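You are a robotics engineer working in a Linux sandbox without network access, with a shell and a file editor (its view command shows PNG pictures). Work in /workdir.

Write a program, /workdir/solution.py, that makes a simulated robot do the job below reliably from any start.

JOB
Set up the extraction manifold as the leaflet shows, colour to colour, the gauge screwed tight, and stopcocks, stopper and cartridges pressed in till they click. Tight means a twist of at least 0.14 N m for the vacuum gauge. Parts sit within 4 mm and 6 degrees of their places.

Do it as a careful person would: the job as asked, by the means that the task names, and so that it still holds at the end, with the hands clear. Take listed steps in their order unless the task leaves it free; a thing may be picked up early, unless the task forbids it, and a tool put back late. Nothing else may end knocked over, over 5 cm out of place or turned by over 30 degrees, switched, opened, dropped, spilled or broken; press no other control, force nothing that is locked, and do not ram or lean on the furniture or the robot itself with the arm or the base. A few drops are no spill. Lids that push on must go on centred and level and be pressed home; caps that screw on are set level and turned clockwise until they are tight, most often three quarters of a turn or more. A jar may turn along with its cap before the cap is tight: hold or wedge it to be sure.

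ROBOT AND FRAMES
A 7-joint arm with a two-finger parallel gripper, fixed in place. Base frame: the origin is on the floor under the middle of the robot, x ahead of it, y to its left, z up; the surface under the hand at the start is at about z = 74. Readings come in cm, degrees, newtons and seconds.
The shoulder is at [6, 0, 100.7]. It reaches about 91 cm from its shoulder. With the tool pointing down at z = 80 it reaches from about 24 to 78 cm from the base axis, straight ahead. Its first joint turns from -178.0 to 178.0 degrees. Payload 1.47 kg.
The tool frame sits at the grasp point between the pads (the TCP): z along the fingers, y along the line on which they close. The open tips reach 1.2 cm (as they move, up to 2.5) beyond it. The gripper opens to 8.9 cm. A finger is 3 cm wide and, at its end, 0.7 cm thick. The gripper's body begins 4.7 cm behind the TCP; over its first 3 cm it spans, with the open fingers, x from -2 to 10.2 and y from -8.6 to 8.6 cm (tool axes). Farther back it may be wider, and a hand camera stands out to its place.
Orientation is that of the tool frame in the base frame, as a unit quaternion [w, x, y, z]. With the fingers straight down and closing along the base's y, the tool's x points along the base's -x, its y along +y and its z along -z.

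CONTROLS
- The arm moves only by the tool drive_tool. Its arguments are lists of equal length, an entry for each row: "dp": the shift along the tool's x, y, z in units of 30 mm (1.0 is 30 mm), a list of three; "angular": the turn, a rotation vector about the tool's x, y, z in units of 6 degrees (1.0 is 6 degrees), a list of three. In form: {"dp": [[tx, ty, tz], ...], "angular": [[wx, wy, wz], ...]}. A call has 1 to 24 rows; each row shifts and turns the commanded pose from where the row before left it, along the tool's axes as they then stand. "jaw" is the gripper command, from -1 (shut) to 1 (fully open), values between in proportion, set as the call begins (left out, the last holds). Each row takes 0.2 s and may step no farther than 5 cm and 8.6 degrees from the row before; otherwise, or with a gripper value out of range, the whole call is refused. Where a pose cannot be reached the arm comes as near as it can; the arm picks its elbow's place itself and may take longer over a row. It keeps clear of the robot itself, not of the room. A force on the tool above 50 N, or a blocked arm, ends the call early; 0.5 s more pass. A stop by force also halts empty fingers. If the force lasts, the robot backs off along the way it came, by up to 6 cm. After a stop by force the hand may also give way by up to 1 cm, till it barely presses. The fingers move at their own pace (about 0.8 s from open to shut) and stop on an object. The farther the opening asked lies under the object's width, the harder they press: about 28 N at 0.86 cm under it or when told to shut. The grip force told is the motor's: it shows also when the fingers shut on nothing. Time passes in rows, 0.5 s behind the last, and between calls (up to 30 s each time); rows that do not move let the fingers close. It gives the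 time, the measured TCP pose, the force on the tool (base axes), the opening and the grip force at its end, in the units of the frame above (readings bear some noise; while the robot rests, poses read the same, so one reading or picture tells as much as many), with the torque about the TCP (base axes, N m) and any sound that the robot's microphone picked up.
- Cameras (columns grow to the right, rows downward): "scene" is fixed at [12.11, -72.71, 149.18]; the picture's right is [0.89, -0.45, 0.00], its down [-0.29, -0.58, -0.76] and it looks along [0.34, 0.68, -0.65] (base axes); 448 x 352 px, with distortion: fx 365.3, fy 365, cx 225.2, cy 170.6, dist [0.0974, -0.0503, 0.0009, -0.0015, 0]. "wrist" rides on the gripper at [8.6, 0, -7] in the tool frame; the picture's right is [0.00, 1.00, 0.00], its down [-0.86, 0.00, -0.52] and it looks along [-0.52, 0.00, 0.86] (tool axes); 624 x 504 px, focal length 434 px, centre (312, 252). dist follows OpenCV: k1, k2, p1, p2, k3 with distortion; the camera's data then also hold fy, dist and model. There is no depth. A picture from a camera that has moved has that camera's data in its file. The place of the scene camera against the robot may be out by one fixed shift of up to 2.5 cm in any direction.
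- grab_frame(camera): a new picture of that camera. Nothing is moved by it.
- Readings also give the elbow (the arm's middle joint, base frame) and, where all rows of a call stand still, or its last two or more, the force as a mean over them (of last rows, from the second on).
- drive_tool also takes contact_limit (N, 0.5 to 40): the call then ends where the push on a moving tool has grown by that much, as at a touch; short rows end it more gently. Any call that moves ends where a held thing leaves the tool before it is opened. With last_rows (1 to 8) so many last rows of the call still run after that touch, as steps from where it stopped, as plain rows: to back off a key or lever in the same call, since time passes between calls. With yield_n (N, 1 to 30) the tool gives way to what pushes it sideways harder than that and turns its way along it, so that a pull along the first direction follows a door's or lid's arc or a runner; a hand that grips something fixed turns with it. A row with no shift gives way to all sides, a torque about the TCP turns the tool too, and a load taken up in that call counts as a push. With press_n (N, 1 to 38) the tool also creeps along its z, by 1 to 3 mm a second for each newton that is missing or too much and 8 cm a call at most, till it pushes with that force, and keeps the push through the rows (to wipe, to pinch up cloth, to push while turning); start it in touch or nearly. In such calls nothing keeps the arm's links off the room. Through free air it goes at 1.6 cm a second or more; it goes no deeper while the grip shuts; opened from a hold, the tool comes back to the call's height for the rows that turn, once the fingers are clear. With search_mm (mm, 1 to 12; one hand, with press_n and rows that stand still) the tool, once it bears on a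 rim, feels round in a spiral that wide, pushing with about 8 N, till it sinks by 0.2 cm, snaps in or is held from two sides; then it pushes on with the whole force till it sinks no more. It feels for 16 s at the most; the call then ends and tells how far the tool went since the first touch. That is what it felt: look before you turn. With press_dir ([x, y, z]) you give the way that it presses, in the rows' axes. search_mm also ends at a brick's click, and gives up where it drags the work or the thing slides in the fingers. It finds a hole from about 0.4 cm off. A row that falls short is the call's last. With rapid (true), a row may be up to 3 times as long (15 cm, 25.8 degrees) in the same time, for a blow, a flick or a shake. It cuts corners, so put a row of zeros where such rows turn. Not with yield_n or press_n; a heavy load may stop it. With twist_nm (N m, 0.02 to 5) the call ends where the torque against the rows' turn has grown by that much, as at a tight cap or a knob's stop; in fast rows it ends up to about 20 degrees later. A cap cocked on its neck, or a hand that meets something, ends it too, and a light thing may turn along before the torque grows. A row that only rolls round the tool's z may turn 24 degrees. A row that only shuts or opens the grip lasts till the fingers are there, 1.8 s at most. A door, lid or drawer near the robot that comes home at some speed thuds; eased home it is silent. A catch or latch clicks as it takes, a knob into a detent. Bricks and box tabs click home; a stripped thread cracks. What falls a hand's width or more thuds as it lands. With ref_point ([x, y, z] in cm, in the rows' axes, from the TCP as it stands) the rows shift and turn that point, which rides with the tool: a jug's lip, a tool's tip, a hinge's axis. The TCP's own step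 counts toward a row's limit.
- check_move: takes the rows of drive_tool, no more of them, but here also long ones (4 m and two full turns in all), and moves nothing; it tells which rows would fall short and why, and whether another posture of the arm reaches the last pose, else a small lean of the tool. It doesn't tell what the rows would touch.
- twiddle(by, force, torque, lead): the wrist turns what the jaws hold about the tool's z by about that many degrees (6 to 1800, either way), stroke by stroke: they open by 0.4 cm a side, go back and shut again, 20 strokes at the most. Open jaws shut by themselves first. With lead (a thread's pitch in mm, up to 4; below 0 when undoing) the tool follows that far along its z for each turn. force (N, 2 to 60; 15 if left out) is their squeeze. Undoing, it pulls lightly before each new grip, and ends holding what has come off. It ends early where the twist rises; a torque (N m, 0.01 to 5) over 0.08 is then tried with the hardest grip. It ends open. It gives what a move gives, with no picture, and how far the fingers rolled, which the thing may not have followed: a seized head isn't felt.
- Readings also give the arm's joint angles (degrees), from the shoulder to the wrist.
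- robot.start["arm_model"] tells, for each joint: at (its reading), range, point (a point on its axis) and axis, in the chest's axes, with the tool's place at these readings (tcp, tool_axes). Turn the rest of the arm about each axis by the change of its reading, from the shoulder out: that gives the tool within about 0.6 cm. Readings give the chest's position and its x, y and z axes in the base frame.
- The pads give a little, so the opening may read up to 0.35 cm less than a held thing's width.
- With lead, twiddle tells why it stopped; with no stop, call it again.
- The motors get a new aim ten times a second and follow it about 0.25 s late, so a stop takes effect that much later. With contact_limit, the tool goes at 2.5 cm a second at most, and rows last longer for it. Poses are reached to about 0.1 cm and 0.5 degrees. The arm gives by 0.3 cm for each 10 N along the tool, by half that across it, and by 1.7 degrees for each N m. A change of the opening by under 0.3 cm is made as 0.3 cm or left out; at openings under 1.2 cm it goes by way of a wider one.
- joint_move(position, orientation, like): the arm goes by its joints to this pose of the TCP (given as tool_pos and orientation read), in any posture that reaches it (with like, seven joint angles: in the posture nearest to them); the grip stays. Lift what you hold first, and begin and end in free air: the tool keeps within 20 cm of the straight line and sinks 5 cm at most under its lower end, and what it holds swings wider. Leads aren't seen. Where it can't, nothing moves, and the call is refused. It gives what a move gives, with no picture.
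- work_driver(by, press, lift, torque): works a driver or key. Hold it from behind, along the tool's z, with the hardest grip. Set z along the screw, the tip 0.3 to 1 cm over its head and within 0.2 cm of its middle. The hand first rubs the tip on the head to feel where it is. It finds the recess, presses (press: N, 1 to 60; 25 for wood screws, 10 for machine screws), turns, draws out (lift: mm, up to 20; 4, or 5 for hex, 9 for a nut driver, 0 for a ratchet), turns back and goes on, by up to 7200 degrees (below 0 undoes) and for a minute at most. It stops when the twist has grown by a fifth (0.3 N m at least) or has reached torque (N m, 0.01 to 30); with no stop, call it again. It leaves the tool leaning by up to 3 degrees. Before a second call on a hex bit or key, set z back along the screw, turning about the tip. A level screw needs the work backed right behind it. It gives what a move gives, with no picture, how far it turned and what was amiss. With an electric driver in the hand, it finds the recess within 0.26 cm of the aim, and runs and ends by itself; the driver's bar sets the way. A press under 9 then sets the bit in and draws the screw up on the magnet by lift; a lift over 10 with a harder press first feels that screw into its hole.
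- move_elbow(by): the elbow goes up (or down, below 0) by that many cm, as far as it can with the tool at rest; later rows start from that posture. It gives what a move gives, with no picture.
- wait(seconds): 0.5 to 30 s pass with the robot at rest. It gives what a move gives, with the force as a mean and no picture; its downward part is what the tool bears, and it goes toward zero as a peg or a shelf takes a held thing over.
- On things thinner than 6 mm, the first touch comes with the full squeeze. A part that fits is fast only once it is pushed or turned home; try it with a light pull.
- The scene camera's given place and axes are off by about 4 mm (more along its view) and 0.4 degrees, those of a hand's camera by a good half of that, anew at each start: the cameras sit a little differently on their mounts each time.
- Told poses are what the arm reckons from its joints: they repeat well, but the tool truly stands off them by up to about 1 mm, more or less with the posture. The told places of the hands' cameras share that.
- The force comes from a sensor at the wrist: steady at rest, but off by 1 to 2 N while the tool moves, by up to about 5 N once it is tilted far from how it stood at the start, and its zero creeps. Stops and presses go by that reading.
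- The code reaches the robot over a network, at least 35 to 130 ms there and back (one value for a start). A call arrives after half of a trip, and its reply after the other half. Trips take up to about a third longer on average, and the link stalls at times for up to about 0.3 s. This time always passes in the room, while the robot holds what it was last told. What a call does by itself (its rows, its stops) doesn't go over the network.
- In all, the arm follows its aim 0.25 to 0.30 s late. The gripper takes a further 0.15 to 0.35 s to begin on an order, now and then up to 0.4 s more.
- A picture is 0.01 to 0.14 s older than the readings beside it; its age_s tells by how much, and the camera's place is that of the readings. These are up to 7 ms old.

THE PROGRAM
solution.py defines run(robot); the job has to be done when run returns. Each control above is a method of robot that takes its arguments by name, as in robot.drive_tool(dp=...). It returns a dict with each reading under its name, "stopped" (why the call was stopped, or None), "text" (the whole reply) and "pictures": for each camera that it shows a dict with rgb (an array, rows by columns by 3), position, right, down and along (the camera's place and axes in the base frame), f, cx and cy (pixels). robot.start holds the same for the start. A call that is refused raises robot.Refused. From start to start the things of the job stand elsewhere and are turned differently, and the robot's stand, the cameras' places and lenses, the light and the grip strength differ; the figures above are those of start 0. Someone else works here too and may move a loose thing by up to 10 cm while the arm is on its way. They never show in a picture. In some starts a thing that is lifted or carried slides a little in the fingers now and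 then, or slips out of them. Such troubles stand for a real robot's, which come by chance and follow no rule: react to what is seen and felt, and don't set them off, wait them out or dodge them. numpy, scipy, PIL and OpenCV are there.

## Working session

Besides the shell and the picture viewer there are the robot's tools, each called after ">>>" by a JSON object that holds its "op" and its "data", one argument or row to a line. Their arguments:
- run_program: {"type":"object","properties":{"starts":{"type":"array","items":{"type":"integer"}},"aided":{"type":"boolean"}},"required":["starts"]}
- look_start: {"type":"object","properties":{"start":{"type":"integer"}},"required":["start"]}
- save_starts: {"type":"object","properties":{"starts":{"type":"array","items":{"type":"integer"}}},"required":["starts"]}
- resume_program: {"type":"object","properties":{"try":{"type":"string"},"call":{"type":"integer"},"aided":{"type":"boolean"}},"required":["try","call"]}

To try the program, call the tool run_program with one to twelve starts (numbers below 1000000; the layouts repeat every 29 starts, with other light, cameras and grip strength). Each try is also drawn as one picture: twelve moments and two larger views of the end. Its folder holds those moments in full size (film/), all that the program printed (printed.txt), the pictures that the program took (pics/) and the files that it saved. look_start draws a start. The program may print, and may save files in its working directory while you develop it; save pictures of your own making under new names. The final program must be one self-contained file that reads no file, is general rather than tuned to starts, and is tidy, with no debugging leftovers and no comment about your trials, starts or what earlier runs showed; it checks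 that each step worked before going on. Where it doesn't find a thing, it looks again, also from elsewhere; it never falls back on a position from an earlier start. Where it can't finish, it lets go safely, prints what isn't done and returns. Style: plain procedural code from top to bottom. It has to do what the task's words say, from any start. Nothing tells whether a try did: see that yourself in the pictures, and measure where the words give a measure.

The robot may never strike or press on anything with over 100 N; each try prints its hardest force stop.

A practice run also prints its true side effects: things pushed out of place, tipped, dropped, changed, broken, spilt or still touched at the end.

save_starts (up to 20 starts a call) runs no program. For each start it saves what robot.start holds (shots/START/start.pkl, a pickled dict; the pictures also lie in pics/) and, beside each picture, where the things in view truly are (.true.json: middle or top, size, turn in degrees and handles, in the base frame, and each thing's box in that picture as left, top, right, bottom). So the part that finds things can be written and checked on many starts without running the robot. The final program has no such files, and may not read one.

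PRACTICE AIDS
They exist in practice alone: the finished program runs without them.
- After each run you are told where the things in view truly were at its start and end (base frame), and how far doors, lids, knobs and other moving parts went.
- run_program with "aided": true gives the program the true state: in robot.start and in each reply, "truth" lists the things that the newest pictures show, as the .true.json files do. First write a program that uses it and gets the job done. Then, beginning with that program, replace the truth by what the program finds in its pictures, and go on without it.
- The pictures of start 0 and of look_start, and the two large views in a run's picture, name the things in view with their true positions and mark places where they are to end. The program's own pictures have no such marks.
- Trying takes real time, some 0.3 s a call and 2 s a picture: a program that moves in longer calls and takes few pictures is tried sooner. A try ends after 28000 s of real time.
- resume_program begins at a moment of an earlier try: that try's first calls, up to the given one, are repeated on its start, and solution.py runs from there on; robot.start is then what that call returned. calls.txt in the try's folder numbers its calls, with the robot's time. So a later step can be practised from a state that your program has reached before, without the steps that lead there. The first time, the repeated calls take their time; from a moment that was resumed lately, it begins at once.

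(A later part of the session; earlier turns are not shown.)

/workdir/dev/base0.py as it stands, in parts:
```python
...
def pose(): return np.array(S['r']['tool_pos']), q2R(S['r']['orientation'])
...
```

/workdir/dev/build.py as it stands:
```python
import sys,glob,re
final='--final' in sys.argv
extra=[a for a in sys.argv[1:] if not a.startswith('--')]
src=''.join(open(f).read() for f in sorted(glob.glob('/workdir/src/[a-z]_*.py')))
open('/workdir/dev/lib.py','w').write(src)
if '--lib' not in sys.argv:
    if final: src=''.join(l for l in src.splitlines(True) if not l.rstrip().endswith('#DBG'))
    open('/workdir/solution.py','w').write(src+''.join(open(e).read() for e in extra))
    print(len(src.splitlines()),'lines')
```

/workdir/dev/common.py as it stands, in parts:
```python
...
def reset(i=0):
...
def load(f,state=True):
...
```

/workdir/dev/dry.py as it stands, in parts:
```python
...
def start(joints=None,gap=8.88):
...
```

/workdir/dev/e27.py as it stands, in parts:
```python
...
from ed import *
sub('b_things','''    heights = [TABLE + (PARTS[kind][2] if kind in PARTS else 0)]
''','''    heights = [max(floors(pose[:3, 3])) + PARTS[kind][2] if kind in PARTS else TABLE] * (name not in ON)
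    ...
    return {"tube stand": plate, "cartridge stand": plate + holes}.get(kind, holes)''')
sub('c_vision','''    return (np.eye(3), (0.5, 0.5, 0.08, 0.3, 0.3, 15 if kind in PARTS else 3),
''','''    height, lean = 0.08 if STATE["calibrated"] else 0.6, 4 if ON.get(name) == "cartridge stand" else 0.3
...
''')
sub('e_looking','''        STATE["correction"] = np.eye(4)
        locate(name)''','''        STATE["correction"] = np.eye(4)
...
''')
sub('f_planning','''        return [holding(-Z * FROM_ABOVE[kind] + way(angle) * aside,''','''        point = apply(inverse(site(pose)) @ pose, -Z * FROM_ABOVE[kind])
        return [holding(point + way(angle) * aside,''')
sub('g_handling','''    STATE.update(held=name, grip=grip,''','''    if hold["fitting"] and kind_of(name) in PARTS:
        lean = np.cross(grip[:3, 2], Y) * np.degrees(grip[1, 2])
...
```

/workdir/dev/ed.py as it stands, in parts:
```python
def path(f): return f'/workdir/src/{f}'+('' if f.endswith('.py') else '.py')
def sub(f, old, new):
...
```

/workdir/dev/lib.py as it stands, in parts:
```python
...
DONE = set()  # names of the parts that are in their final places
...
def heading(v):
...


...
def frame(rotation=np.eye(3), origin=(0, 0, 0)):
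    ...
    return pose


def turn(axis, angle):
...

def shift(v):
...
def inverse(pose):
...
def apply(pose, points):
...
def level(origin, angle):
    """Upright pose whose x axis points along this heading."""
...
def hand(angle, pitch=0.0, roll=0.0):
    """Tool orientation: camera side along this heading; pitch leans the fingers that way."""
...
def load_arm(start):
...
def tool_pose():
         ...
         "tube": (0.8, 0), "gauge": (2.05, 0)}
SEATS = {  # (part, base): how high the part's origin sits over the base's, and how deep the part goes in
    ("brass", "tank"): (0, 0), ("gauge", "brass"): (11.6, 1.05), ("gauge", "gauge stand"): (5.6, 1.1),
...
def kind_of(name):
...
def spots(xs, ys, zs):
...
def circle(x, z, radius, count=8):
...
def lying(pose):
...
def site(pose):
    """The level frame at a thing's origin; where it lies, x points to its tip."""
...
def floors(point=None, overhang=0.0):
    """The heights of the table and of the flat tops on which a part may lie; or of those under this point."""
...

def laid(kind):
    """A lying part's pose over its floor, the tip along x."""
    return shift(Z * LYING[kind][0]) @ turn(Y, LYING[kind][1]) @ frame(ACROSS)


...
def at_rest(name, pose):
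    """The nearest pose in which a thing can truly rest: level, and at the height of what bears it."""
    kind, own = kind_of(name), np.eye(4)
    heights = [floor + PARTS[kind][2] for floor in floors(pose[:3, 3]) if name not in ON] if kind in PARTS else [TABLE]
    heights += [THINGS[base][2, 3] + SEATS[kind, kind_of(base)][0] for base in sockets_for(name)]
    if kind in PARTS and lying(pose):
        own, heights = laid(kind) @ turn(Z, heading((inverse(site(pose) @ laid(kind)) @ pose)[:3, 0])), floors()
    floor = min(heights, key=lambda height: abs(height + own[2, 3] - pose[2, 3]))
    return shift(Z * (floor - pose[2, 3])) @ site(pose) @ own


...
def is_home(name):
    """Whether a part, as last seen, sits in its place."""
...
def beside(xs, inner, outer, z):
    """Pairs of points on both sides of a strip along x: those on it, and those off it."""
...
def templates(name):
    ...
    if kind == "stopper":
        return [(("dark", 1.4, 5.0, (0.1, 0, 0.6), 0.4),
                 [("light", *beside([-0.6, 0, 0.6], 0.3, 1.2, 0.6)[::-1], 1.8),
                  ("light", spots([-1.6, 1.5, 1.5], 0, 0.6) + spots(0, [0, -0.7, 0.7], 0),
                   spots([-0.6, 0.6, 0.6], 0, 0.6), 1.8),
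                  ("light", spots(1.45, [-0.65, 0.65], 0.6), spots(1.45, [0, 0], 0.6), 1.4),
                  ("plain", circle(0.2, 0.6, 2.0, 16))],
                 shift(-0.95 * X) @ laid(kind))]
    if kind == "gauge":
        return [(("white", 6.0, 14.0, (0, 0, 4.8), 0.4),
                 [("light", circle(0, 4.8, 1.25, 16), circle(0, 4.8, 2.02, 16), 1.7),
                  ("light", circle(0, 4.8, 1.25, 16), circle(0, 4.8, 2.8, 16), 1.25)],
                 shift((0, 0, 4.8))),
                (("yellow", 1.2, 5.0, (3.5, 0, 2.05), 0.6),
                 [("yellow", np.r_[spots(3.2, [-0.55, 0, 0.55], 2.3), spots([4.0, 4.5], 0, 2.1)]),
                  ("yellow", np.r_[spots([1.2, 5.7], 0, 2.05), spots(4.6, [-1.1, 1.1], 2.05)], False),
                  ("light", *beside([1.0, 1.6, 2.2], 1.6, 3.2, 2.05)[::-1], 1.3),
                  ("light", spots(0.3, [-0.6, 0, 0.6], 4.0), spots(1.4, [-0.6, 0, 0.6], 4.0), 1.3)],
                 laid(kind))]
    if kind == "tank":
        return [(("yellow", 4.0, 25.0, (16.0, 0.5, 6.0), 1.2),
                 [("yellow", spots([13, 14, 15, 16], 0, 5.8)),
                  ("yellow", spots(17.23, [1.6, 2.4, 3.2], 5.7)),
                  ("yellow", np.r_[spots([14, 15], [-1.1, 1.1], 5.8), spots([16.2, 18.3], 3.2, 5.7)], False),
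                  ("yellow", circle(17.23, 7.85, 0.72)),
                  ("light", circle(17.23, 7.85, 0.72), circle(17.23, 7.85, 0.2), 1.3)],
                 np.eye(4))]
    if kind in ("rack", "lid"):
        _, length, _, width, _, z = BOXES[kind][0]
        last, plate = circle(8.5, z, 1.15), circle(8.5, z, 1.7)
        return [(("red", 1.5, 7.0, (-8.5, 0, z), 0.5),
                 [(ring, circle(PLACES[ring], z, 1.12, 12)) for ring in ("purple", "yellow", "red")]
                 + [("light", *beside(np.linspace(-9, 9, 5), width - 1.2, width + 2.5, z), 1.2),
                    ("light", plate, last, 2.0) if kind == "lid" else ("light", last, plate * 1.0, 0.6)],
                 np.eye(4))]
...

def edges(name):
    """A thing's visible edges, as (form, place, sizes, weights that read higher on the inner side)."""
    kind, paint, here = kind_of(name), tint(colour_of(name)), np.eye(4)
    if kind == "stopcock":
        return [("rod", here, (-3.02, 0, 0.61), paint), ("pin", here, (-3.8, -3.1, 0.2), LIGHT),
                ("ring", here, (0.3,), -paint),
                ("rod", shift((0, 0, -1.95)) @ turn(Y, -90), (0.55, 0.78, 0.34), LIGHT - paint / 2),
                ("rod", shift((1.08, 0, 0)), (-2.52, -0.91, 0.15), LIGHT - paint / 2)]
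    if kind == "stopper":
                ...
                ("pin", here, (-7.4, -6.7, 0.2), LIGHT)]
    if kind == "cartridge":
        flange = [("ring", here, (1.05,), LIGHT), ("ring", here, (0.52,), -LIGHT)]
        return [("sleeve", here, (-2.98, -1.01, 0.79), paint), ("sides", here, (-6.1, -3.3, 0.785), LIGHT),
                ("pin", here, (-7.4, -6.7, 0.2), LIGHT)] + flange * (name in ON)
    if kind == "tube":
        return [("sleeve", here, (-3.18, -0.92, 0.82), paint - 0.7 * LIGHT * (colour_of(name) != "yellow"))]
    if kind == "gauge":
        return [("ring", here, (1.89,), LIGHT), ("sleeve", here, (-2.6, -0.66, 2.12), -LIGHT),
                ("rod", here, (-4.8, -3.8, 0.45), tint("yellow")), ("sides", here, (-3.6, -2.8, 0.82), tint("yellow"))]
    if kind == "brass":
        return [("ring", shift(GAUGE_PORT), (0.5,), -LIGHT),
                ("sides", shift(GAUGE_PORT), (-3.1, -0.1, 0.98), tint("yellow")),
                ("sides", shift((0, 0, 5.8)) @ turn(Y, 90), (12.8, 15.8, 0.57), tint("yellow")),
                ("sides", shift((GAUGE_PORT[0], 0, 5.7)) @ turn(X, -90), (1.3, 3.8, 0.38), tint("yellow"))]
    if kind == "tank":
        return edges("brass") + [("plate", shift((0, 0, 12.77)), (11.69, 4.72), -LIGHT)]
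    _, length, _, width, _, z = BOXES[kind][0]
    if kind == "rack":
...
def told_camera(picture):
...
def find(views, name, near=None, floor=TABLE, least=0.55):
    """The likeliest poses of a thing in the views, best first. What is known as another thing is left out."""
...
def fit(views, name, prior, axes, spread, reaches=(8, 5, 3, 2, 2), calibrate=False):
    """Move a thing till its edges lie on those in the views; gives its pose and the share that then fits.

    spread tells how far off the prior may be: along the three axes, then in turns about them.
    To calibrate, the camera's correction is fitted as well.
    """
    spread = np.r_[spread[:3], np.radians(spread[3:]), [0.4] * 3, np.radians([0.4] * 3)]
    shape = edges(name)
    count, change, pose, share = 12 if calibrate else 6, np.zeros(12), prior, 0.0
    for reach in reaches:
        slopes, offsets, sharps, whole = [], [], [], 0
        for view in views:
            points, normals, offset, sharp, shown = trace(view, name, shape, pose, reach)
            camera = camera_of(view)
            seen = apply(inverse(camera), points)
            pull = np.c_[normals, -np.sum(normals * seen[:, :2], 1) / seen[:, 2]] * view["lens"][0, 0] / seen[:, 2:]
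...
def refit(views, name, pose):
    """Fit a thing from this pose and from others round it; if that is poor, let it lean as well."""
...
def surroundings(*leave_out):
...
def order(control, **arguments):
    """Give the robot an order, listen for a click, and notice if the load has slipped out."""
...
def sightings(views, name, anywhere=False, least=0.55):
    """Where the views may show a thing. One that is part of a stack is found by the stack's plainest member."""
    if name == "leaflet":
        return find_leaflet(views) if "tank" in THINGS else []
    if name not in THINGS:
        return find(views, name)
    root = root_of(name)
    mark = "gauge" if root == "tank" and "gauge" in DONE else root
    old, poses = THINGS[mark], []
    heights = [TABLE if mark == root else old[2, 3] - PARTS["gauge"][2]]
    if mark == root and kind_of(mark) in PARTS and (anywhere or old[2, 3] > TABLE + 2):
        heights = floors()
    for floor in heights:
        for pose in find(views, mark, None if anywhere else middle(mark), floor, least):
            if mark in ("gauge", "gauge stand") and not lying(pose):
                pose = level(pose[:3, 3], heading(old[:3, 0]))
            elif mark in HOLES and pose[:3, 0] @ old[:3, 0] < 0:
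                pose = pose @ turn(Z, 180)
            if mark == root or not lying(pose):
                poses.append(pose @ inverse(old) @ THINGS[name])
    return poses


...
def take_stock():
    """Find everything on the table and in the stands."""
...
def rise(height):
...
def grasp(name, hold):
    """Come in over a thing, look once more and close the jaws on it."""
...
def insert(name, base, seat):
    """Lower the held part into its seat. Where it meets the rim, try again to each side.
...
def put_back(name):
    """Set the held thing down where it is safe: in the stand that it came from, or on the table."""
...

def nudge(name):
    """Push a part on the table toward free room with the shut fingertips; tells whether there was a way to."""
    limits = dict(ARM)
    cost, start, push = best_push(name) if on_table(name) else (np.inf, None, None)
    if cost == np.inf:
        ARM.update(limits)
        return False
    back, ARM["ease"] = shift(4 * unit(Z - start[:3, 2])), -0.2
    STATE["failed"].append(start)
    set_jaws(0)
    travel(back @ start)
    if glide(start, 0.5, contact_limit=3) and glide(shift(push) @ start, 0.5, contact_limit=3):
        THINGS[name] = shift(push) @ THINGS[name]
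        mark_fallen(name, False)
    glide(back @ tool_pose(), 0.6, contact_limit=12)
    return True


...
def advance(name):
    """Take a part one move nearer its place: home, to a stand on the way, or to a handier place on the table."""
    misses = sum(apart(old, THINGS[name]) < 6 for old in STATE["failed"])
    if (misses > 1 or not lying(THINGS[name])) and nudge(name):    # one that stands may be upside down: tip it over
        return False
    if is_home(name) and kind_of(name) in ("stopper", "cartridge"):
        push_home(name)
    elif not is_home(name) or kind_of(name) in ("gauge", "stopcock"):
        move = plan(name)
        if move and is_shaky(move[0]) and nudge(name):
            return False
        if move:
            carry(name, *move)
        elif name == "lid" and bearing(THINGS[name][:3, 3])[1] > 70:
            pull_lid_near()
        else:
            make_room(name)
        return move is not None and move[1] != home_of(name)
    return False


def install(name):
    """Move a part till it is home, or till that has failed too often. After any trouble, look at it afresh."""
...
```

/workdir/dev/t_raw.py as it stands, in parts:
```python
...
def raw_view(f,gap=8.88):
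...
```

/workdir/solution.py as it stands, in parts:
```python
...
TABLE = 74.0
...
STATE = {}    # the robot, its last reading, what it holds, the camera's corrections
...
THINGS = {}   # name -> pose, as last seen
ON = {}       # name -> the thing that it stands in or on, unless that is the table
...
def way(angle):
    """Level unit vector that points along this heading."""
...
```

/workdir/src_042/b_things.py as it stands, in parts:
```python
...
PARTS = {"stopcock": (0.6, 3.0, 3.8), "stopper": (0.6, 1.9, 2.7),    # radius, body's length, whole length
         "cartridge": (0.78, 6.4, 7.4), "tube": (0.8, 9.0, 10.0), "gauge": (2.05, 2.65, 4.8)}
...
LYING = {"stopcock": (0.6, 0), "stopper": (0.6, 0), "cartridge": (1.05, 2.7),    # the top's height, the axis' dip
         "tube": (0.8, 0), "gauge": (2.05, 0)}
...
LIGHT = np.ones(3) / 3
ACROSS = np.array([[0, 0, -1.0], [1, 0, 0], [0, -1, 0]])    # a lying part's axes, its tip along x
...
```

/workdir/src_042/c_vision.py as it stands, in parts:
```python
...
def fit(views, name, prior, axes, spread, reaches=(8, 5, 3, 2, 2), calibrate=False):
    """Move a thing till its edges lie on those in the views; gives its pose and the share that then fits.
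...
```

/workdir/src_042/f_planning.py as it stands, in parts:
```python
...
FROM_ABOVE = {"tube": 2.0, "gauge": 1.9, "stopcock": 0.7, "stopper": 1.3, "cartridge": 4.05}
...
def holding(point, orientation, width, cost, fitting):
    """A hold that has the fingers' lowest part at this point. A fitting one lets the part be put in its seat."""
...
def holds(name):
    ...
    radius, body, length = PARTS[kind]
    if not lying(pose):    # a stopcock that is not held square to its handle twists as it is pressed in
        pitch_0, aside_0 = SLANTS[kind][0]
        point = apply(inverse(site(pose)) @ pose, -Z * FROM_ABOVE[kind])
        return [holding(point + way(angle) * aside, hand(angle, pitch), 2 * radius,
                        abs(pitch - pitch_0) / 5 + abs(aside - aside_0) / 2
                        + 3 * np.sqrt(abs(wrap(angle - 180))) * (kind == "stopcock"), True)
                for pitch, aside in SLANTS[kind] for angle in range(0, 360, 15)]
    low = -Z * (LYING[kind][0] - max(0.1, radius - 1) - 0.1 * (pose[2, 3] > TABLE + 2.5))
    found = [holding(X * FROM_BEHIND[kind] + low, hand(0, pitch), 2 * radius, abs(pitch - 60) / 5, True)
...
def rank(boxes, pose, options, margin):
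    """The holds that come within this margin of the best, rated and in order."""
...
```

```bash
cd /workdir && cat > /tmp/e.py <<'EOF'
import sys; sys.path.insert(0,'dev')
from ed import *
sub('b_things','''SEATS = {  #''','''PROPPED = (3.27, 37)    # the same for a gauge that rests on its rim and on its stem's tip
SEATS = {  #''')
sub('b_things','''def laid(kind):
    """A lying part's pose over its floor, the tip along x."""
    return shift(Z * LYING[kind][0]) @ turn(Y, LYING[kind][1]) @ frame(ACROSS)
''','''def laid(kind, propped=False):
    """A lying part's pose over its floor, the tip along x."""
    height, dip = PROPPED if propped else LYING[kind]
    return shift(Z * height) @ turn(Y, dip) @ frame(ACROSS)


def is_propped(kind, pose):
    return kind == "gauge" and lying(pose) and pose[2, 2] > 0.3


def on_its_dial(kind, pose):
    return kind == "gauge" and not lying(pose) and pose[2, 2] < 0
''')
sub('b_things','''        own, heights = laid(kind) @ turn(Z, heading((inverse(site(pose) @ laid(kind)) @ pose)[:3, 0])), floors()
''','''        own = laid(kind, is_propped(kind, pose))
        own, heights = own @ turn(Z, heading((inverse(site(pose) @ own) @ pose)[:3, 0])), floors()
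    if on_its_dial(kind, pose):
        own, heights = turn(X, 180), [TABLE]
''')
sub('b_things','''    if kind == "gauge":
        return [(("white", 6.0''','''    if kind == "gauge":    # upright, on its side, propped on its stem, or on its dial
        slant = laid(kind, True)
        dial, rim = (apply(slant, circle(0, 0, radius, 16)) for radius in (1.25, 2.02))
        back = apply(slant, spots([-0.6, 0, 0.6], -2.0, [-1.3, -2.0]))
        return [(("white", 6.0''')
sub('b_things','''spots(1.4, [-0.6, 0, 0.6], 4.0), 1.3)],
                 laid(kind))]''','''spots(1.4, [-0.6, 0, 0.6], 4.0), 1.3)],
                 laid(kind)),
                (("white", 3.0, 12.0, slant[:3, 3], 0.4),
                 [("light", dial, rim, 1.5), ("light", dial[:6], back, 2.0),
                  ("light", *beside([1.8, 2.4], 1.5, 3.2, 3.0)[::-1], 1.2)],
                 slant),
                (("yellow", 1.2, 5.0, (0, 0, 3.8), 0.4),
                 [("yellow", circle(0, 3.6, 0.5)), ("yellow", circle(0, 2.65, 1.6), False),
                  ("light", circle(0, 2.65, 3.2, 16), circle(0, 2.65, 1.6, 16), 1.3)],
                 turn(X, 180))]''')
sub('b_things','''        return [("ring", here, (1.89,), LIGHT), ("sleeve", here, (-2.6, -0.66, 2.12), -LIGHT),
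''','''        return [("ring", here, (1.89,), LIGHT), ("sleeve", here, (-2.6, -0.66, 2.12), -LIGHT),
                *[("ring", shift(-2.65 * Z) @ turn(X, 180), (2.05,), -LIGHT)] * int(upside_down),
''')
sub('b_things','def edges(name):','def edges(name, upside_down=False):')
sub('c_vision','shape = edges(name)','shape = edges(name, on_its_dial(kind_of(name), prior))')
sub('e_looking','''if mark in ("gauge", "gauge stand") and not lying(pose):''','''if mark in ("gauge", "gauge stand") and not lying(pose) and not on_its_dial(mark, pose):''')
sub('f_planning','''    low = -Z * (LYING[kind][0] - max''','''    if is_propped(kind, pose):
        tips = -FROM_ABOVE[kind] * (inverse(site(pose)) @ pose)[:3, 2]
        return [holding(tips - 1.6 * apply(turn(Y, -pitch), X), hand(0, pitch), 2 * radius, less / 5, True)
                for less in (0, 15, 30, 45) for pitch in [90 - PROPPED[1] - less]]
    low = -Z * (LYING[kind][0] - max''')
sub('g_handling','''def nudge(name):''','''def turn_over(name):
    """Take the gauge that stands on its dial with the hand leaning one way, and lay it down leaning the other."""
    hold = rank(surroundings(name), THINGS[name], [holding(1.05 * way(angle) + 0.4 * Z, hand(angle, -32),
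                                                           2 * PARTS[name][0], 0, False)
                                                   for angle in range(0, 360, 15)], 0)[0]
    if hold["cost"] == np.inf:
        raise RuntimeError(f"there is no way to turn the {name} over")
    grasp(name, hold)
    rise(4)
    sides = [shift(THINGS[name][:3, 3]) @ turn(tool_pose()[:3, 1], angle) @ frame(THINGS[name][:3, :3])
             for angle in (-90, 90)]
    side = min(sides, key=lambda pose: (pose @ inverse(STATE["grip"]))[2, 2])
    STATE["rest"] = at_rest(name, shift(Z * (TABLE - side[2, 3])) @ side)
    put_back(name)


def nudge(name):''')
sub('h_steps','''    if is_home(name) and kind_of(name) in ("stopper", "cartridge"):''','''    if on_its_dial(name, THINGS[name]):
        turn_over(name)
    elif is_home(name) and kind_of(name) in ("stopper", "cartridge"):''')
EOF
python /tmp/e.py; cd dev; cat > t_g3.py <<'EOF'
from t_raw import *
np.set_printoptions(suppress=True)
for s,lay,pt,nums in ((160,15,(38.5,-50.7,76),(101,106,109)),(161,16,(33,-4.5,76),(95,100,104,108,111,155))):
    reset(lay); THINGS.clear(); ON.clear(); STATE['correction']=np.eye(4); STATE['calibrated']=False
    for n in nums:
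        v=raw_view(f'/workdir/runs/042_start{s}/pics/{n:03d}_wrist.json')
        THINGS['gauge']=level(pt,0)
        ps=find([v],'gauge',np.array(pt,float)); print(s,n,[(round(a,2),round(p[2,2],1)) for a,p in STATE['found']])
        for p in ps:
            q,sh=refit([v],'gauge',p); line=f"   {q[:3,3].round(2)} z {q[:3,2].round(2)} share {sh:.2f}"
            if is_propped('gauge',q):
                r,s2=fit([v],'gauge',q,site(q)[:3,:3],(0.5,0.5,0.3,15,5,10)); line+=f" free: h {r[2,3]-74:.2f} dip {np.degrees(np.arcsin(r[2,2])):.1f} {s2:.2f}"
            print(line)
EOF
timeout 60 python t_g3.py 2>&1 | grep -v "measure gauge" | cut -c1-220; cd ..; sed -n '/^def best_seat/,/^def pushing/p' src/f_planning.py | grep -v DBG | head -95; sed -n '/^def move_to/,/^$/p' src/*.py
```

```text
160 101 [(np.float64(0.74), np.float64(0.0)), (np.float64(0.83), np.float64(-1.0))]
   [ 36.5  -48.31  73.88] z [-0. -0. -1.] share 0.25
   [ 39.51 -47.89  76.04] z [ 0.98  0.2  -0.02] share 0.14
160 106 [(np.float64(0.94), np.float64(0.0)), (np.float64(0.95), np.float64(-1.0))]
   [ 36.29 -48.11  74.1 ] z [ 0. -0. -1.] share 0.62
   [ 38.5  -50.68  76.05] z [ 0.71 -0.7   0.  ] share 0.43
160 109 [(np.float64(0.88), np.float64(0.0)), (np.float64(0.95), np.float64(-1.0))]
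   [ 36.41 -48.11  74.17] z [ 0.  0. -1.] share 0.66
   [ 40.01 -47.64  76.05] z [1.   0.05 0.08] share 0.45
161 95 [(np.float64(0.95), np.float64(0.0)), (np.float64(0.89), np.float64(-1.0))]
   [33.4  -4.09 76.05] z [-0.99 -0.1   0.  ] share 0.37
   [37.71 -3.89 73.55] z [ 0. -0. -1.] share 0.13
161 100 [(np.float64(0.84), np.float64(0.0)), (np.float64(0.95), np.float64(0.6))]
   [33.35 -4.54 77.02] z [-0.78 -0.17  0.6 ] share 0.47 free: h 2.64 dip 34.9 0.76
161 104 [(np.float64(0.78), np.float64(1.0)), (np.float64(0.83), np.float64(0.0)), (np.float64(0.68), np.float64(0.6)), (np.float64(0.95), np.float64(0.6)), (np.float64(0.66), np.float64(0.6))]
   [33.65 -4.29 77.02] z [-0.78 -0.18  0.6 ] share 0.65 free: h 2.83 dip 34.9 0.80
   [34.87 -3.96 78.91] z [-0.  0.  1.] share 0.33
   [ 29.31 -14.67  77.51] z [-0.81 -0.12  0.57] share 0.18 free: h 3.52 dip 34.7 0.12
161 108 [(np.float64(0.85), np.float64(1.0)), (np.float64(0.95), np.float64(0.6)), (np.float64(0.65), np.float64(0.6))]
   [33.37 -4.49 77.02] z [-0.78 -0.17  0.6 ] share 0.57 free: h 2.77 dip 35.8 0.80
   [34.14 -4.33 78.59] z [-0.  0.  1.] share 0.12
   [29.4  -9.36 77.51] z [-0.07  0.8   0.59] share 0.20 free: h 3.50 dip 36.2 0.11
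161 111 [(np.float64(0.95), np.float64(1.0)), (np.float64(0.95), np.float64(0.6)), (np.float64(0.66), np.float64(0.6))]
   [34.14 -4.32 78.79] z [ 0. -0.  1.] share 0.16
   [33.4  -4.5  77.02] z [-0.78 -0.18  0.6 ] share 0.59 free: h 2.81 dip 35.7 0.75
   [29.06 -9.11 77.51] z [0.08 0.8  0.6 ] share 0.22 free: h 3.52 dip 30.7 0.16
161 155 [(np.float64(0.86), np.float64(1.0)), (np.float64(0.95), np.float64(0.6))]
   [33.41 -4.52 77.02] z [-0.78 -0.18  0.6 ] share 0.55 free: h 2.80 dip 35.7 0.81
   [34.06 -4.32 78.17] z [-0. -0.  1.] share 0.14
def best_seat(name, grip, width, base):
    """The seat in this base that is easiest to reach with this grip: its cost and its pose there."""
    upright_only = base == home_of(name) and kind_of(name) in ("gauge", "stopcock")
    if base not in THINGS or (kind_of(name), kind_of(base)) not in SEATS or upright_only and grip[2, 2] > -0.99:
        return np.inf, None
    boxes, away, best = surroundings(name), Z * (depth_in(name, base) + 4), (np.inf, None)
    for seat in seats(name, base):
        cost = effort(boxes, THINGS[base] @ seat @ inverse(grip), width + LOOSE, away)
        if base == "stopcock stand" and cost < best[0]:    # it is to be taken again with its knob to the camera
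            again = holding(-Z * FROM_ABOVE["stopcock"], hand(180), 1.2, 0, True)["tool"]
            cost += min(effort(boxes, THINGS[base] @ seat @ again, 2.6, 5 * Z), 8)
        best = min(best, (cost, seat), key=lambda one: one[0])
    return best


def haul(boxes, start, ends):
    """What it costs to carry a load from a place to each of others: by how far and how high it has to go."""
    ways = np.linspace(start * (1, 1, 0) + Z * TABLE, ends, 10).reshape(-1, 3)
    blocked = [(distances(boxes, ways + Z * height) < 2.5) | (distances(boxes, ways + Z * (height + 9)) < 10)
               for height in (6, 10, 14, 18)]
    return np.linalg.norm((ends - start)[:, :2], axis=1) / 25 + np.reshape(blocked, (4, 10, -1)).any(1).sum(0)


def best_spot(name, grip, width, rest, next_hold):
    """A free place on the table for a thing that rested like this, where the next hold on it comes easy."""
    boxes, load, best = surroundings(name), load_points(name), (np.inf, None)
    centre = corners(BOXES[kind_of(name)][0]).mean(0)
    here = apply(rest, centre) * (1, 1, 0)
    if lying(rest):
        here[2] = at_rest(name, rest)[2, 3] - LYING[kind_of(name)][0] - TABLE
    places = STATE["spots"] * (1, 1, 0)
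    stops = [here] + [THINGS["stopcock stand"][:3, 3]] * (kind_of(name) == "stopcock")
    hauls = sum(haul(boxes, stop, STATE["spots"]) for stop in stops)
    costs = (hauls - hauls.min() + np.maximum(0, 5 - distances(boxes, STATE["spots"] + Z)) / 2
             + 4 * sum(np.linalg.norm((places - old)[:, :2], axis=1) < 5 for old in STATE["tried"]))
    for first, spot in sorted(zip(costs, places), key=lambda one: one[0])[:150]:
        for spin in range(0, 360, 30):
            pose = level(spot, bearing(spot)[0] + spin - heading(site(rest)[:3, 0])) @ shift(-here) @ rest
            if first + 1 < best[0] and distances(boxes, apply(pose, load)).min() > 1.5:
                cost = first + effort(boxes, site(pose) @ next_hold["tool"], next_hold["width"] + 1.4, 5 * Z)
                if cost < best[0]:
                    cost += effort(boxes, pose @ inverse(grip), width + LOOSE, 5 * Z)
                    best = min(best, (cost, pose), key=lambda one: one[0])
    return best


def best_move(name, aside):
    """The cost of the best hold on a thing, that hold, the base to take it to and its pose there."""
    pose, options = THINGS[name], holds(name)
    boxes = surroundings(name) if kind_of(name) in PARTS else surroundings()
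    fitting = rank(boxes, pose, [hold for hold in options if hold["fitting"]], 6)
    best, home = (np.inf, None, None, None), home_of(name)
    stand = [(4, f"{kind_of(name)} stand")] * (kind_of(name) != "cartridge")
    for detour, base in [(0, home), *stand, (10 + 3 * len(STATE["tried"]), None)]:
        stays = base == ON.get(name, "") and (base != home or kind_of(name) == "stopcock")
        if best[0] < detour or stays or base is None and name in ON or base and aside:
            continue
        ranked = fitting if base or kind_of(name) in FINS else rank(
            boxes, pose, [hold for hold in options if not hold["fitting"]], 0)
        for tried, hold in enumerate(ranked):
            if detour + hold["cost"] >= best[0] or best[0] < np.inf and tried > (12 if base else 1):
                break
            grip = inverse(site(pose) @ hold["tool"]) @ pose
            cost, seat = (best_seat(name, grip, hold["width"], base) if base
                          else best_spot(name, grip, hold["width"], pose, options[0]))
            best = min(best, (detour + hold["cost"] + cost, hold, base, seat), key=lambda one: one[0])
    return best


def plan(name, aside=False):
    """The next move of a thing, or one that only sets it aside: hold, base (None for the table) and pose there."""
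    for ease, berth in ((1, 0.15), (0, 0.15), (0, -0.25)):
        ARM.update(ease=ease, berth=berth)
        cost, hold, base, seat = best_move(name, aside)
        if cost < np.inf:
            ARM["ease"] -= 0.2    # leeway for the small corrections that come on the way
            return hold, base, seat
    return None


def ways_clear(boxes, name):
    """The pushes that tip a standing part over or give a hemmed-in one more room: cost, start and length."""
    load, centre, found = apply(THINGS[name], load_points(name)), middle(name), []
    for angle, length in itertools.product(heading(THINGS["tank"][:3, 0]) + np.arange(0, 360, 15), (3, 6, 10, 14, 18)):
        behind = level(centre, angle) @ shift(X * (((load - centre) @ way(angle)).min() - 2.3))
        rooms = [min(distances(boxes, load + way(angle) * gone).min(), 4) for gone in range(length + 1)]
        outlying = np.linalg.norm(STATE["spots"] - centre - way(angle) * length, axis=1).min()
        if (min(rooms) > min(rooms[0], 0) - 0.2 and distances(boxes, behind[None, :3, 3])[0] > 0.4
                and (rooms[-1] > rooms[0] + 1.2 or not lying(THINGS[name]))):
            found.append((length / 4 + outlying / 2 + 3 * (4 - rooms[-1]), behind, length))
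    return sorted(found, key=lambda one: one[0])


def pushing(spin, pitch, roll):
def move_to(name, pose):
    """Note a thing's new pose; what stands on it goes along."""
    for rider in [rider for rider, base in ON.items() if base == name]:
        move_to(rider, pose @ inverse(THINGS[name]) @ THINGS[rider])
    THINGS[name] = pose
```

>>> {"op": "save_starts", "data": {
  "starts": [160,161]
}}

```text
shots/160: start.pkl, pics/000_scene.true.json, pics/000_wrist.true.json
shots/161: start.pkl, pics/000_scene.true.json, pics/000_wrist.true.json
```

```bash
cd /workdir/dev; cat > t_g4.py <<'EOF'
from t_raw import *
np.set_printoptions(suppress=True)
reset(16); THINGS.clear(); ON.clear(); STATE['correction']=np.eye(4); STATE['calibrated']=False
vs=[raw_view(f'/workdir/runs/042_start161/pics/{n:03d}_wrist.json') for n in (100,104,108,111,155)]
THINGS['gauge']=level((33,-4.5,76),0)
q=find(vs[:1],'gauge')[0]
for _ in range(2): q,s=fit(vs,'gauge',q,site(q)[:3,:3],(0.5,0.5,0.5,15,5,10))
print('multi',q[:3,3].round(2),np.degrees(np.arcsin(q[2,2])).round(1),s)
vs=[raw_view(f'/workdir/runs/042_start161/pics/{n:03d}_wrist.json') for n in (12,34,86,89)]
q,s=fit(vs,'gauge',level((39.5,-2.9,78.8),0),np.eye(3),(0.5,0.5,0.5,1,1,10)); print('upright',q[:3,3].round(2),s)
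for s in (152,153,154,155,156,157,158,159,160,161,170,208):
    THINGS.clear()
    fs=sorted(glob.glob(f'/workdir/runs/042_start{s}/pics/*wrist.json'),key=lambda f:int(os.path.basename(f).split('_')[0]))
    ps=find([raw_view(f) for f in fs[1:13]],'gauge')
    f=sorted(STATE['found'],key=lambda o:-o[0])
    print(s,[(p[:3,3].round(0).tolist(),round(p[2,2],1).item(),round(max(a for a,q in f if q is p),2).item()) for p in ps],flush=True)
EOF
timeout 50 python t_g4.py 2>&1 | cut -c1-220
```

```text
multi [33.38 -4.51 76.9 ] 35.4 0.5659153337113229
upright [39.61 -2.88 79.  ] 0.7154391116553522
152 [([42.0, 3.0, 79.0], 1.0, 1.0), ([53.0, -21.0, 74.0], -1.0, 0.84), ([53.0, -18.0, 76.0], 0.0, 0.79)]
153 [([74.0, 15.0, 79.0], 1.0, 1.03), ([79.0, 24.0, 76.0], 0.0, 0.86), ([79.0, 25.0, 76.0], 0.0, 0.84)]
154 [([34.0, -34.0, 79.0], 1.0, 1.0), ([34.0, -35.0, 77.0], 0.6, 0.75), ([65.0, -19.0, 76.0], 0.0, 0.71)]
155 [([37.0, -30.0, 79.0], 1.0, 1.03), ([55.0, -38.0, 74.0], -1.0, 0.75), ([54.0, -40.0, 76.0], 0.0, 0.74)]
156 [([79.0, 17.0, 79.0], 1.0, 1.0), ([71.0, 39.0, 77.0], 0.6, 0.78), ([68.0, 32.0, 74.0], -1.0, 0.77)]
157 [([52.0, 46.0, 79.0], 1.0, 0.96), ([51.0, 47.0, 77.0], 0.6, 0.76), ([65.0, 7.0, 76.0], 0.0, 0.74)]
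158 [([36.0, -28.0, 79.0], 1.0, 0.98), ([39.0, -4.0, 76.0], 0.0, 0.77), ([35.0, -28.0, 77.0], 0.6, 0.76)]
159 [([75.0, -16.0, 79.0], 1.0, 1.03), ([53.0, -19.0, 77.0], 0.6, 0.74), ([63.0, 47.0, 76.0], 0.0, 0.73)]
160 [([44.0, -51.0, 79.0], 1.0, 1.0), ([47.0, -38.0, 77.0], 0.6, 0.84), ([43.0, -23.0, 76.0], 0.0, 0.76)]
161 [([40.0, -3.0, 79.0], 1.0, 1.03), ([39.0, 13.0, 76.0], 0.0, 0.76), ([30.0, -16.0, 77.0], 0.6, 0.73)]
170 [([33.0, -16.0, 79.0], 1.0, 1.03), ([61.0, 6.0, 77.0], 0.6, 0.85), ([65.0, 7.0, 77.0], 0.6, 0.74)]
208 [([34.0, 22.0, 79.0], 1.0, 1.03), ([48.0, -26.0, 76.0], 0.0, 0.82), ([45.0, -26.0, 77.0], 0.6, 0.78)]
```

```bash
cd /workdir && sed -i 's/PROPPED = (3.27, 37) /PROPPED = (2.85, 35.5) /' src/b_things.py && cat > /tmp/mk.py <<'EOF'
import pickle,sys,numpy as np,subprocess
def plain(x):
    if isinstance(x,np.ndarray): return x.tolist()
    if isinstance(x,dict): return {k:plain(v) for k,v in x.items()}
    if isinstance(x,(list,tuple)): return [plain(v) for v in x]
    if isinstance(x,np.generic): return x.item()
    return x
s=pickle.load(open(f'/workdir/shots/{sys.argv[1]}/start.pkl','rb'))
d={k:plain(s[k]) for k in ('arm_model','chest axes','chest position','tool_pos','orientation')}
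d['wrist']={k:plain(v) for k,v in s['pictures']['wrist'].items() if k!='rgb'}
open('/tmp/tail.py','w').write(f'''

def run(robot):
    d = {d!r}
    STATE.update(robot=robot, reading=d, held=None, clicked=False, turned=False, correction=np.eye(4), calibrated=False)
    STATE["mount"] = inverse(tool_pose()) @ told_camera(d["wrist"])
    load_arm(d)
    STATE["reading"] = robot.start
    order("wait", seconds=0.5)
    try:
        take_stock()
        print("gauge", THINGS["gauge"][:3].round(2).tolist())
        install("gauge")
        print("DONE", DONE)
    finally:
        print("\\n".join(l[:150] for l in STATE.get("log", []) if any(w in l for w in ("gauge", "TROUBLE", "twiddle")))[-3500:])
''')
subprocess.run([sys.executable,'/workdir/dev/build.py','/tmp/tail.py'])
EOF
python /tmp/mk.py 160; sed -n '106,111p' runs/042_start160/calls.txt | tr '\n' ';'
```

```text
2175 lines
106 145.7 s joint_move;107 146.8 s wait;108 146.9 s grab_frame;109 148.6 s joint_move;110 149.7 s wait;111 149.8 s grab_frame;
```

>>> {"op": "resume_program", "data": {
  "try": "042_start160",
  "call": 109
}}

```text
start 160: the program ran to its end; ended at 520 s after 189 calls; force stops 0; side effects: none; picture: runs/044_start160/film.png
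truly, at the start (base frame, cm): collection rack middle [41.7, 35.5, 79.6], turned -84.0 degrees; manifold lid middle [62.4, 39.3, 77.3], turned 156.0 degrees; red collection tube middle [31.9, 22.2, 79.5], turned -89.0 degrees; yellow collection tube middle [31.8, 32.4, 79.5], turned -89.0 degrees; green collection tube middle [32.0, 18.8, 79.5], turned -89.0 degrees; blue collection tube middle [31.9, 29.0, 79.5], turned -89.0 degrees; purple collection tube middle [31.9, 25.6, 79.5], turned -89.0 degrees; red stopcock middle [63.8, -18.0, 74.7], turned 60.0 degrees; red extraction cartridge middle [62.6, -4.4, 74.9], turned -80.0 degrees; yellow stopcock middle [31.9, -16.7, 74.5], turned -92.0 degrees; yellow extraction cartridge middle [47.4, -19.9, 74.9], turned 12.0 degrees; green stopcock middle [31.7, 12.4, 74.5], turned 43.0 degrees; green extraction cartridge middle [61.5, -40.6, 74.9], turned -127.0 degrees; blue stopcock middle [51.3, -49.7, 74.5], turned -101.0 degrees; blue extraction cartridge middle [33.2, -4.2, 74.9], turned -35.0 degrees; purple stopcock middle [62.5, -51.2, 74.5], turned -137.0 degrees
truly, at the end (base frame, cm): collection rack middle [41.7, 35.5, 79.6], turned -84.0 degrees; manifold lid middle [62.4, 39.3, 77.3], turned 156.0 degrees; red collection tube middle [31.9, 22.2, 79.5], turned -89.0 degrees; yellow collection tube middle [31.8, 32.4, 79.5], turned -89.0 degrees; green collection tube middle [32.0, 18.8, 79.5], turned -89.0 degrees; blue collection tube middle [31.9, 29.0, 79.5], turned -89.0 degrees; purple collection tube middle [31.9, 25.6, 79.5], turned -89.0 degrees; red stopcock middle [63.8, -18.0, 74.7], turned 60.0 degrees; red extraction cartridge middle [62.6, -4.4, 74.9], turned -80.0 degrees; yellow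 stopcock middle [31.9, -16.7, 74.5], turned -92.0 degrees; yellow extraction cartridge middle [47.4, -19.9, 74.9], turned 12.0 degrees; green stopcock middle [31.7, 12.4, 74.5], turned 43.0 degrees; blue stopcock middle [51.3, -49.7, 74.5], turned -101.0 degrees; blue extraction cartridge middle [33.2, -4.2, 74.9], turned -35.0 degrees; purple extraction cartridge middle [47.0, -37.4, 74.9], turned -98.0 degrees; blanking stopper middle [34.1, 5.0, 74.6], turned 100.0 degrees
2  0.  ] r[-0.5 -0.1 -3.5] at [ 37.58 -45.44  76.05]
84 t257 measure gauge 0.53 d[-0.01  0.02 -0.01] r[-0.   0.1 -5.5] at [ 36.24 -48.26  73.99]
101 t289 measure gauge 0.59 d[-0.15 -0.13  0.03] r[-4.  -0.5 -0.2] at [ 66.32 -26.45  76.08]
110 t303 measure gauge 0.56 d[ 0.26 -0.07  0.01] r[-7.7 -0.  -3.6] at [ 66.33 -26.5   76.06]
110 t303 measure gauge 0.17 d[-0.07  0.11  0.  ] r[ 0. -0. -0.] at [ 65.62 -23.55  74.  ]
110 t303 measure gauge 0.09 d[-0.11  0.04 -0.  ] r[ -0.    0.  -10.9] at [ 65.99 -24.02  74.  ]
110 t303 measure gauge 0.09 d[-0.11  0.04 -0.  ] r[ -0.    0.  -10.9] at [ 65.99 -24.02  74.  ]
110 t303 measure gauge 0.12 d[-0.12 -0.03 -0.  ] r[ -0.    0.  -11.5] at [ 65.96 -24.03  74.  ]
110 t303 measure gauge 0.20 d[-0.17  0.21  0.  ] r[-0.  0. -0.] at [ 65.57 -23.57  74.  ]
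110 t303 measure gauge 0.19 d[-0.19  0.26  0.  ] r[-0.  0.  0.] at [ 65.57 -23.57  74.  ]
110 t303 measure gauge 0.56 d[-0.06  0.    0.02] r[-0.6 -0.  -0.2] at [ 66.33 -26.51  76.07]
110 t303 plan gauge -> None cost 17.4 ease 1 berth 0.15 hold 0.5 w4.1 pitch 0 head 180 seat [ 60.5 -20.8  76.1] -112
115 t312 measure gauge 0.61 d[ 0.12  0.07 -0.08] r[ 2.5  0.4 -0.4] at [ 66.24 -26.39  75.97]
129 t338 measure gauge 0.53 d[ 0.01 -0.11 -0.07] r[-0.3  0.1  0. ] at [ 60.39 -20.74  75.98]
129 t338 plan gauge -> gauge stand cost 6.9 ease 1 berth 0.15 hold 2.3 w4.1 pitch 60 head 0 seat [0.  0.  5.6] 135
136 t350 measure gauge 0.51 d[-0.14 -0.07 -0.01] r[ 0.1 -0.   0.4] at [ 60.38 -20.58  76.04]
151 t372 measure gauge 0.41 d[ 0.01  0.   -0.03] r[0.6 0.  0. ] at [ 30.61 -29.48  82.16]
151 t372 measure gauge stand 0.96 d[-0.15 -0.45 -0.03] r[ 0.  0. -0.] at [ 30.48 -29.97  73.97]
160 t387 measure gauge 0.66 d[-0.14  0.2  -0.13] r[-0. -0.  0.] at [ 30.35 -29.77  79.44]
160 t387 seated gauge [ 0.04  0.24 -0.13] [-0.1  0.   0. ]
160 t387 plan gauge -> brass cost 0.8 ease 1 berth 0.15 hold 0.4 w4.1 pitch 0 head -90 seat [17.2  0.  11.6] 105
165 t396 measure gauge 0.53 d[ 0.1  -0.12 -0.05] r[-0. -0.  0.] at [ 30.44 -29.89  79.52]
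180 t417 measure gauge 0.45 d[0.06 0.02 0.03] r[-0.1  0.3 -0.4] at [ 47.   -14.62  88.16]
185 t492 twiddle 1000.0 None
186 t516 twiddle: the twist at the wrist rose to the torque asked for heard None F[-0.3, 0.0, -0.8] at [46.87, -14.7, 86.24]
186 t516 twiddle 1063.0 the twist at the wrist rose to the torque asked for
189 t520 measure gauge 0.89 d[-0.11  0.08 -0.01] r[ 0.  0. -0.] at [ 46.89 -14.6   85.53]
189 t520 seated gauge [-0.08  0.1   0.01] [-0.  -0.1 -0. ]
```

```bash
cd /workdir; head -c 700 runs/044_start160/printed.txt; python dev/build.py --final && python -m py_compile solution.py && awk 'length>120' solution.py | wc -l; rm -rf src_044; cp -r src src_044; cp solution.py src_044/solution_final.txt; python /tmp/mk.py 161; uptime
```

```text
gauge [[0.91, 0.41, 0.0, 36.3], [0.41, -0.91, 0.0, -47.96], [0.0, -0.0, -1.0, 74.07]]
DONE {'gauge'}
41 t199 measure gauge 0.64 d[-0.16 -0.37  0.07] r[ 0.1 -0.   0. ] at [ 36.3  -47.96  74.07]
68 t235 measure gauge 0.40 d[ 0.31  0.07 -0.01] r[-0.   0.  -1.1] at [ 36.24 -48.27  73.99]
68 t235 measure gauge 0.16 d[0.04 0.23 0.  ] r[-0.8 -0.  -4.8] at [ 37.41 -45.37  76.05]
68 t235 measure gauge 0.11 d[-0.33  0.54  0.23] r[-10.1   0.  -11. ] at [ 46.23 -40.2   77.08]
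68 t235 measure gauge 0.44 d[-0.06 -0.3  -0.01] r[-0.   0.   8.3] at [ 36.24 -48.26  73.99]
68 t235 searching gauge
74 t243 measure gauge 0.48 d[0.3  0.04 0.  ] r[  0.    0.  -16.7] at [ 36.25 -48.29  74.  ]
74 t243 measure gauge 02141 lines
0
2175 lines
 04:02:06 up 23:09,  0 users,  load average: 0.01, 0.03, 0.00
```

>>> {"op": "resume_program", "data": {
  "try": "042_start161",
  "call": 102
}}

```text
start 161: the program ran to its end; ended at 371 s after 119 calls; force stops 0; side effects: none; picture: runs/045_start161/film.png
truly, at the start (base frame, cm): collection rack middle [52.4, 48.1, 79.6], turned -103.0 degrees; manifold lid middle [70.2, 53.3, 77.3], turned 107.0 degrees; red collection tube middle [36.5, 31.4, 79.5], turned -82.0 degrees; yellow collection tube middle [35.1, 41.5, 79.5], turned -82.0 degrees; green collection tube middle [37.0, 28.1, 79.5], turned -82.0 degrees; blue collection tube middle [35.5, 38.2, 79.5], turned -82.0 degrees; purple collection tube middle [36.0, 34.8, 79.5], turned -82.0 degrees; red stopcock middle [31.7, 1.6, 74.7], turned -148.0 degrees; red extraction cartridge middle [74.3, -29.6, 74.9], turned 67.0 degrees; yellow stopcock middle [46.8, -39.0, 74.5], turned 50.0 degrees; yellow extraction cartridge middle [40.4, 12.1, 74.9], turned 160.0 degrees; green stopcock middle [36.4, 18.1, 74.5], turned 134.0 degrees; green extraction cartridge middle [28.8, -14.6, 74.9], turned -78.0 degrees; blue stopcock middle [51.3, -7.5, 74.5], turned 163.0 degrees; blue extraction cartridge middle [32.3, -6.5, 74.9], turned -73.0 degrees; purple stopcock middle [58.0, -4.8, 74.5], turned -137.0 degrees
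truly, at the end (base frame, cm): collection rack middle [52.4, 48.1, 79.6], turned -103.0 degrees; manifold lid middle [70.2, 53.3, 77.3], turned 107.0 degrees; red collection tube middle [36.5, 31.4, 79.5], turned -82.0 degrees; yellow collection tube middle [35.1, 41.5, 79.5], turned -82.0 degrees; green collection tube middle [37.0, 28.1, 79.5], turned -82.0 degrees; blue collection tube middle [35.5, 38.2, 79.5], turned -82.0 degrees; purple collection tube middle [36.0, 34.8, 79.5], turned -82.0 degrees; red stopcock middle [31.7, 1.6, 74.7], turned -148.0 degrees; yellow stopcock middle [46.8, -39.0, 74.5], turned 50.0 degrees; yellow extraction cartridge middle [40.4, 12.1, 74.9], turned 160.0 degrees; green stopcock middle [36.4, 18.1, 74.5], turned 134.0 degrees; green extraction cartridge middle [28.6, -14.6, 74.9], turned -159.0 degrees; blue stopcock middle [51.3, -7.5, 74.5], turned 163.0 degrees; blue extraction cartridge middle [28.4, -8.6, 74.8], turned 39.0 degrees; purple stopcock middle [58.0, -4.8, 74.5], turned -137.0 degrees; purple extraction cartridge middle [58.2, -35.5, 74.9], turned 128.0 degrees
gauge [[-0.17, 0.0, -0.99, 33.37], [0.99, 0.0, -0.17, -4.04], [0.0, -1.0, 0.0, 76.05]]
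The green cartridge has been moved.
DONE {'gauge'}
42 t190 measure gauge 0.15 d[ 0.21  0.46 -0.  ] r[  7.9   1.  -19.1] at [33.49 -3.55 76.05]
42 t190 measure gauge 0.22 d[-0.38  0.07 -0.  ] r[ 0.4  0.  -1. ] at [33.21 -6.1  76.05]
67 t223 measure gauge 0.76 d[ 0.    0.03 -0.23] r[0.7 0.  0.7] at [33.51 -4.41 76.62]
67 t223 measure gauge 0.09 d[-0.03  0.21 -0.  ] r[0. 0. 0.] at [33.97 -4.08 78.8 ]
67 t223 measure gauge 0.20 d[-0.4  -0.28  0.23] r[-3.3 -0.  -0.2] at [28.92 -9.62 77.08]
67 t223 measure gauge 0.24 d[-0.4  -0.34 -0.  ] r[ 0.6 -0.   2.3] at [33.03 -4.45 76.05]
67 t223 plan gauge -> gauge stand cost 16.2 ease 1 berth 0.15 hold 11.1 w4.1 pitch 10 head 0 seat [0.  0.  5.6] -75
72 t231 measure gauge 0.56 d[-0.24  0.02  0.  ] r[10.5  1.3 -7.7] at [33.27 -4.44 76.85]
85 t247 measure gauge 0.40 d[-0.04 -0.03 -0.06] r[0.6 3.3 0. ] at [ 35.65 -14.88  82.11]
85 t247 measure gauge stand 0.88 d[-0.04 -0.11  0.02] r[-0. -0. -0.] at [ 35.54 -14.99  74.02]
92 t260 measure gauge 0.62 d[ 0.06 -0.01 -0.09] r[-0.1 -0.1  0. ] at [ 35.59 -14.99  79.53]
92 t260 seated gauge [ 0.05 -0.02 -0.09] [-0.1 -0.   0. ]
92 t260 plan gauge -> brass cost 1.0 ease 1 berth 0.15 hold 0.4 w4.1 pitch 0 head -45 seat [17.2  0.  11.6] -150
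97 t268 measure gauge 0.56 d[ 0.07 -0.15 -0.06] r[-0. -0. -0.] at [ 35.66 -15.15  79.56]
113 t288 measure gauge 0.56 d[ 0.09  0.02 -0.1 ] r[-0.2  0.2 -0.6] at [52.02  0.26 88.05]
116 t367 twiddle: the twist at the wrist rose to the torque asked for heard None F[0.6, 0.4, 0.5] at [52.01, 0.33, 86.24]
116 t367 twiddle 1030.0 the twist at the wrist rose to the torque asked for
119 t371 measure gauge 0.79 d[0.01 0.06 0.01] r[0.1 0.  0. ] at [52.03  0.39 85.6 ]
119 t371 seated gauge [ 0.04 -0.04  0.06] [0.1 0.1 0. ]
```

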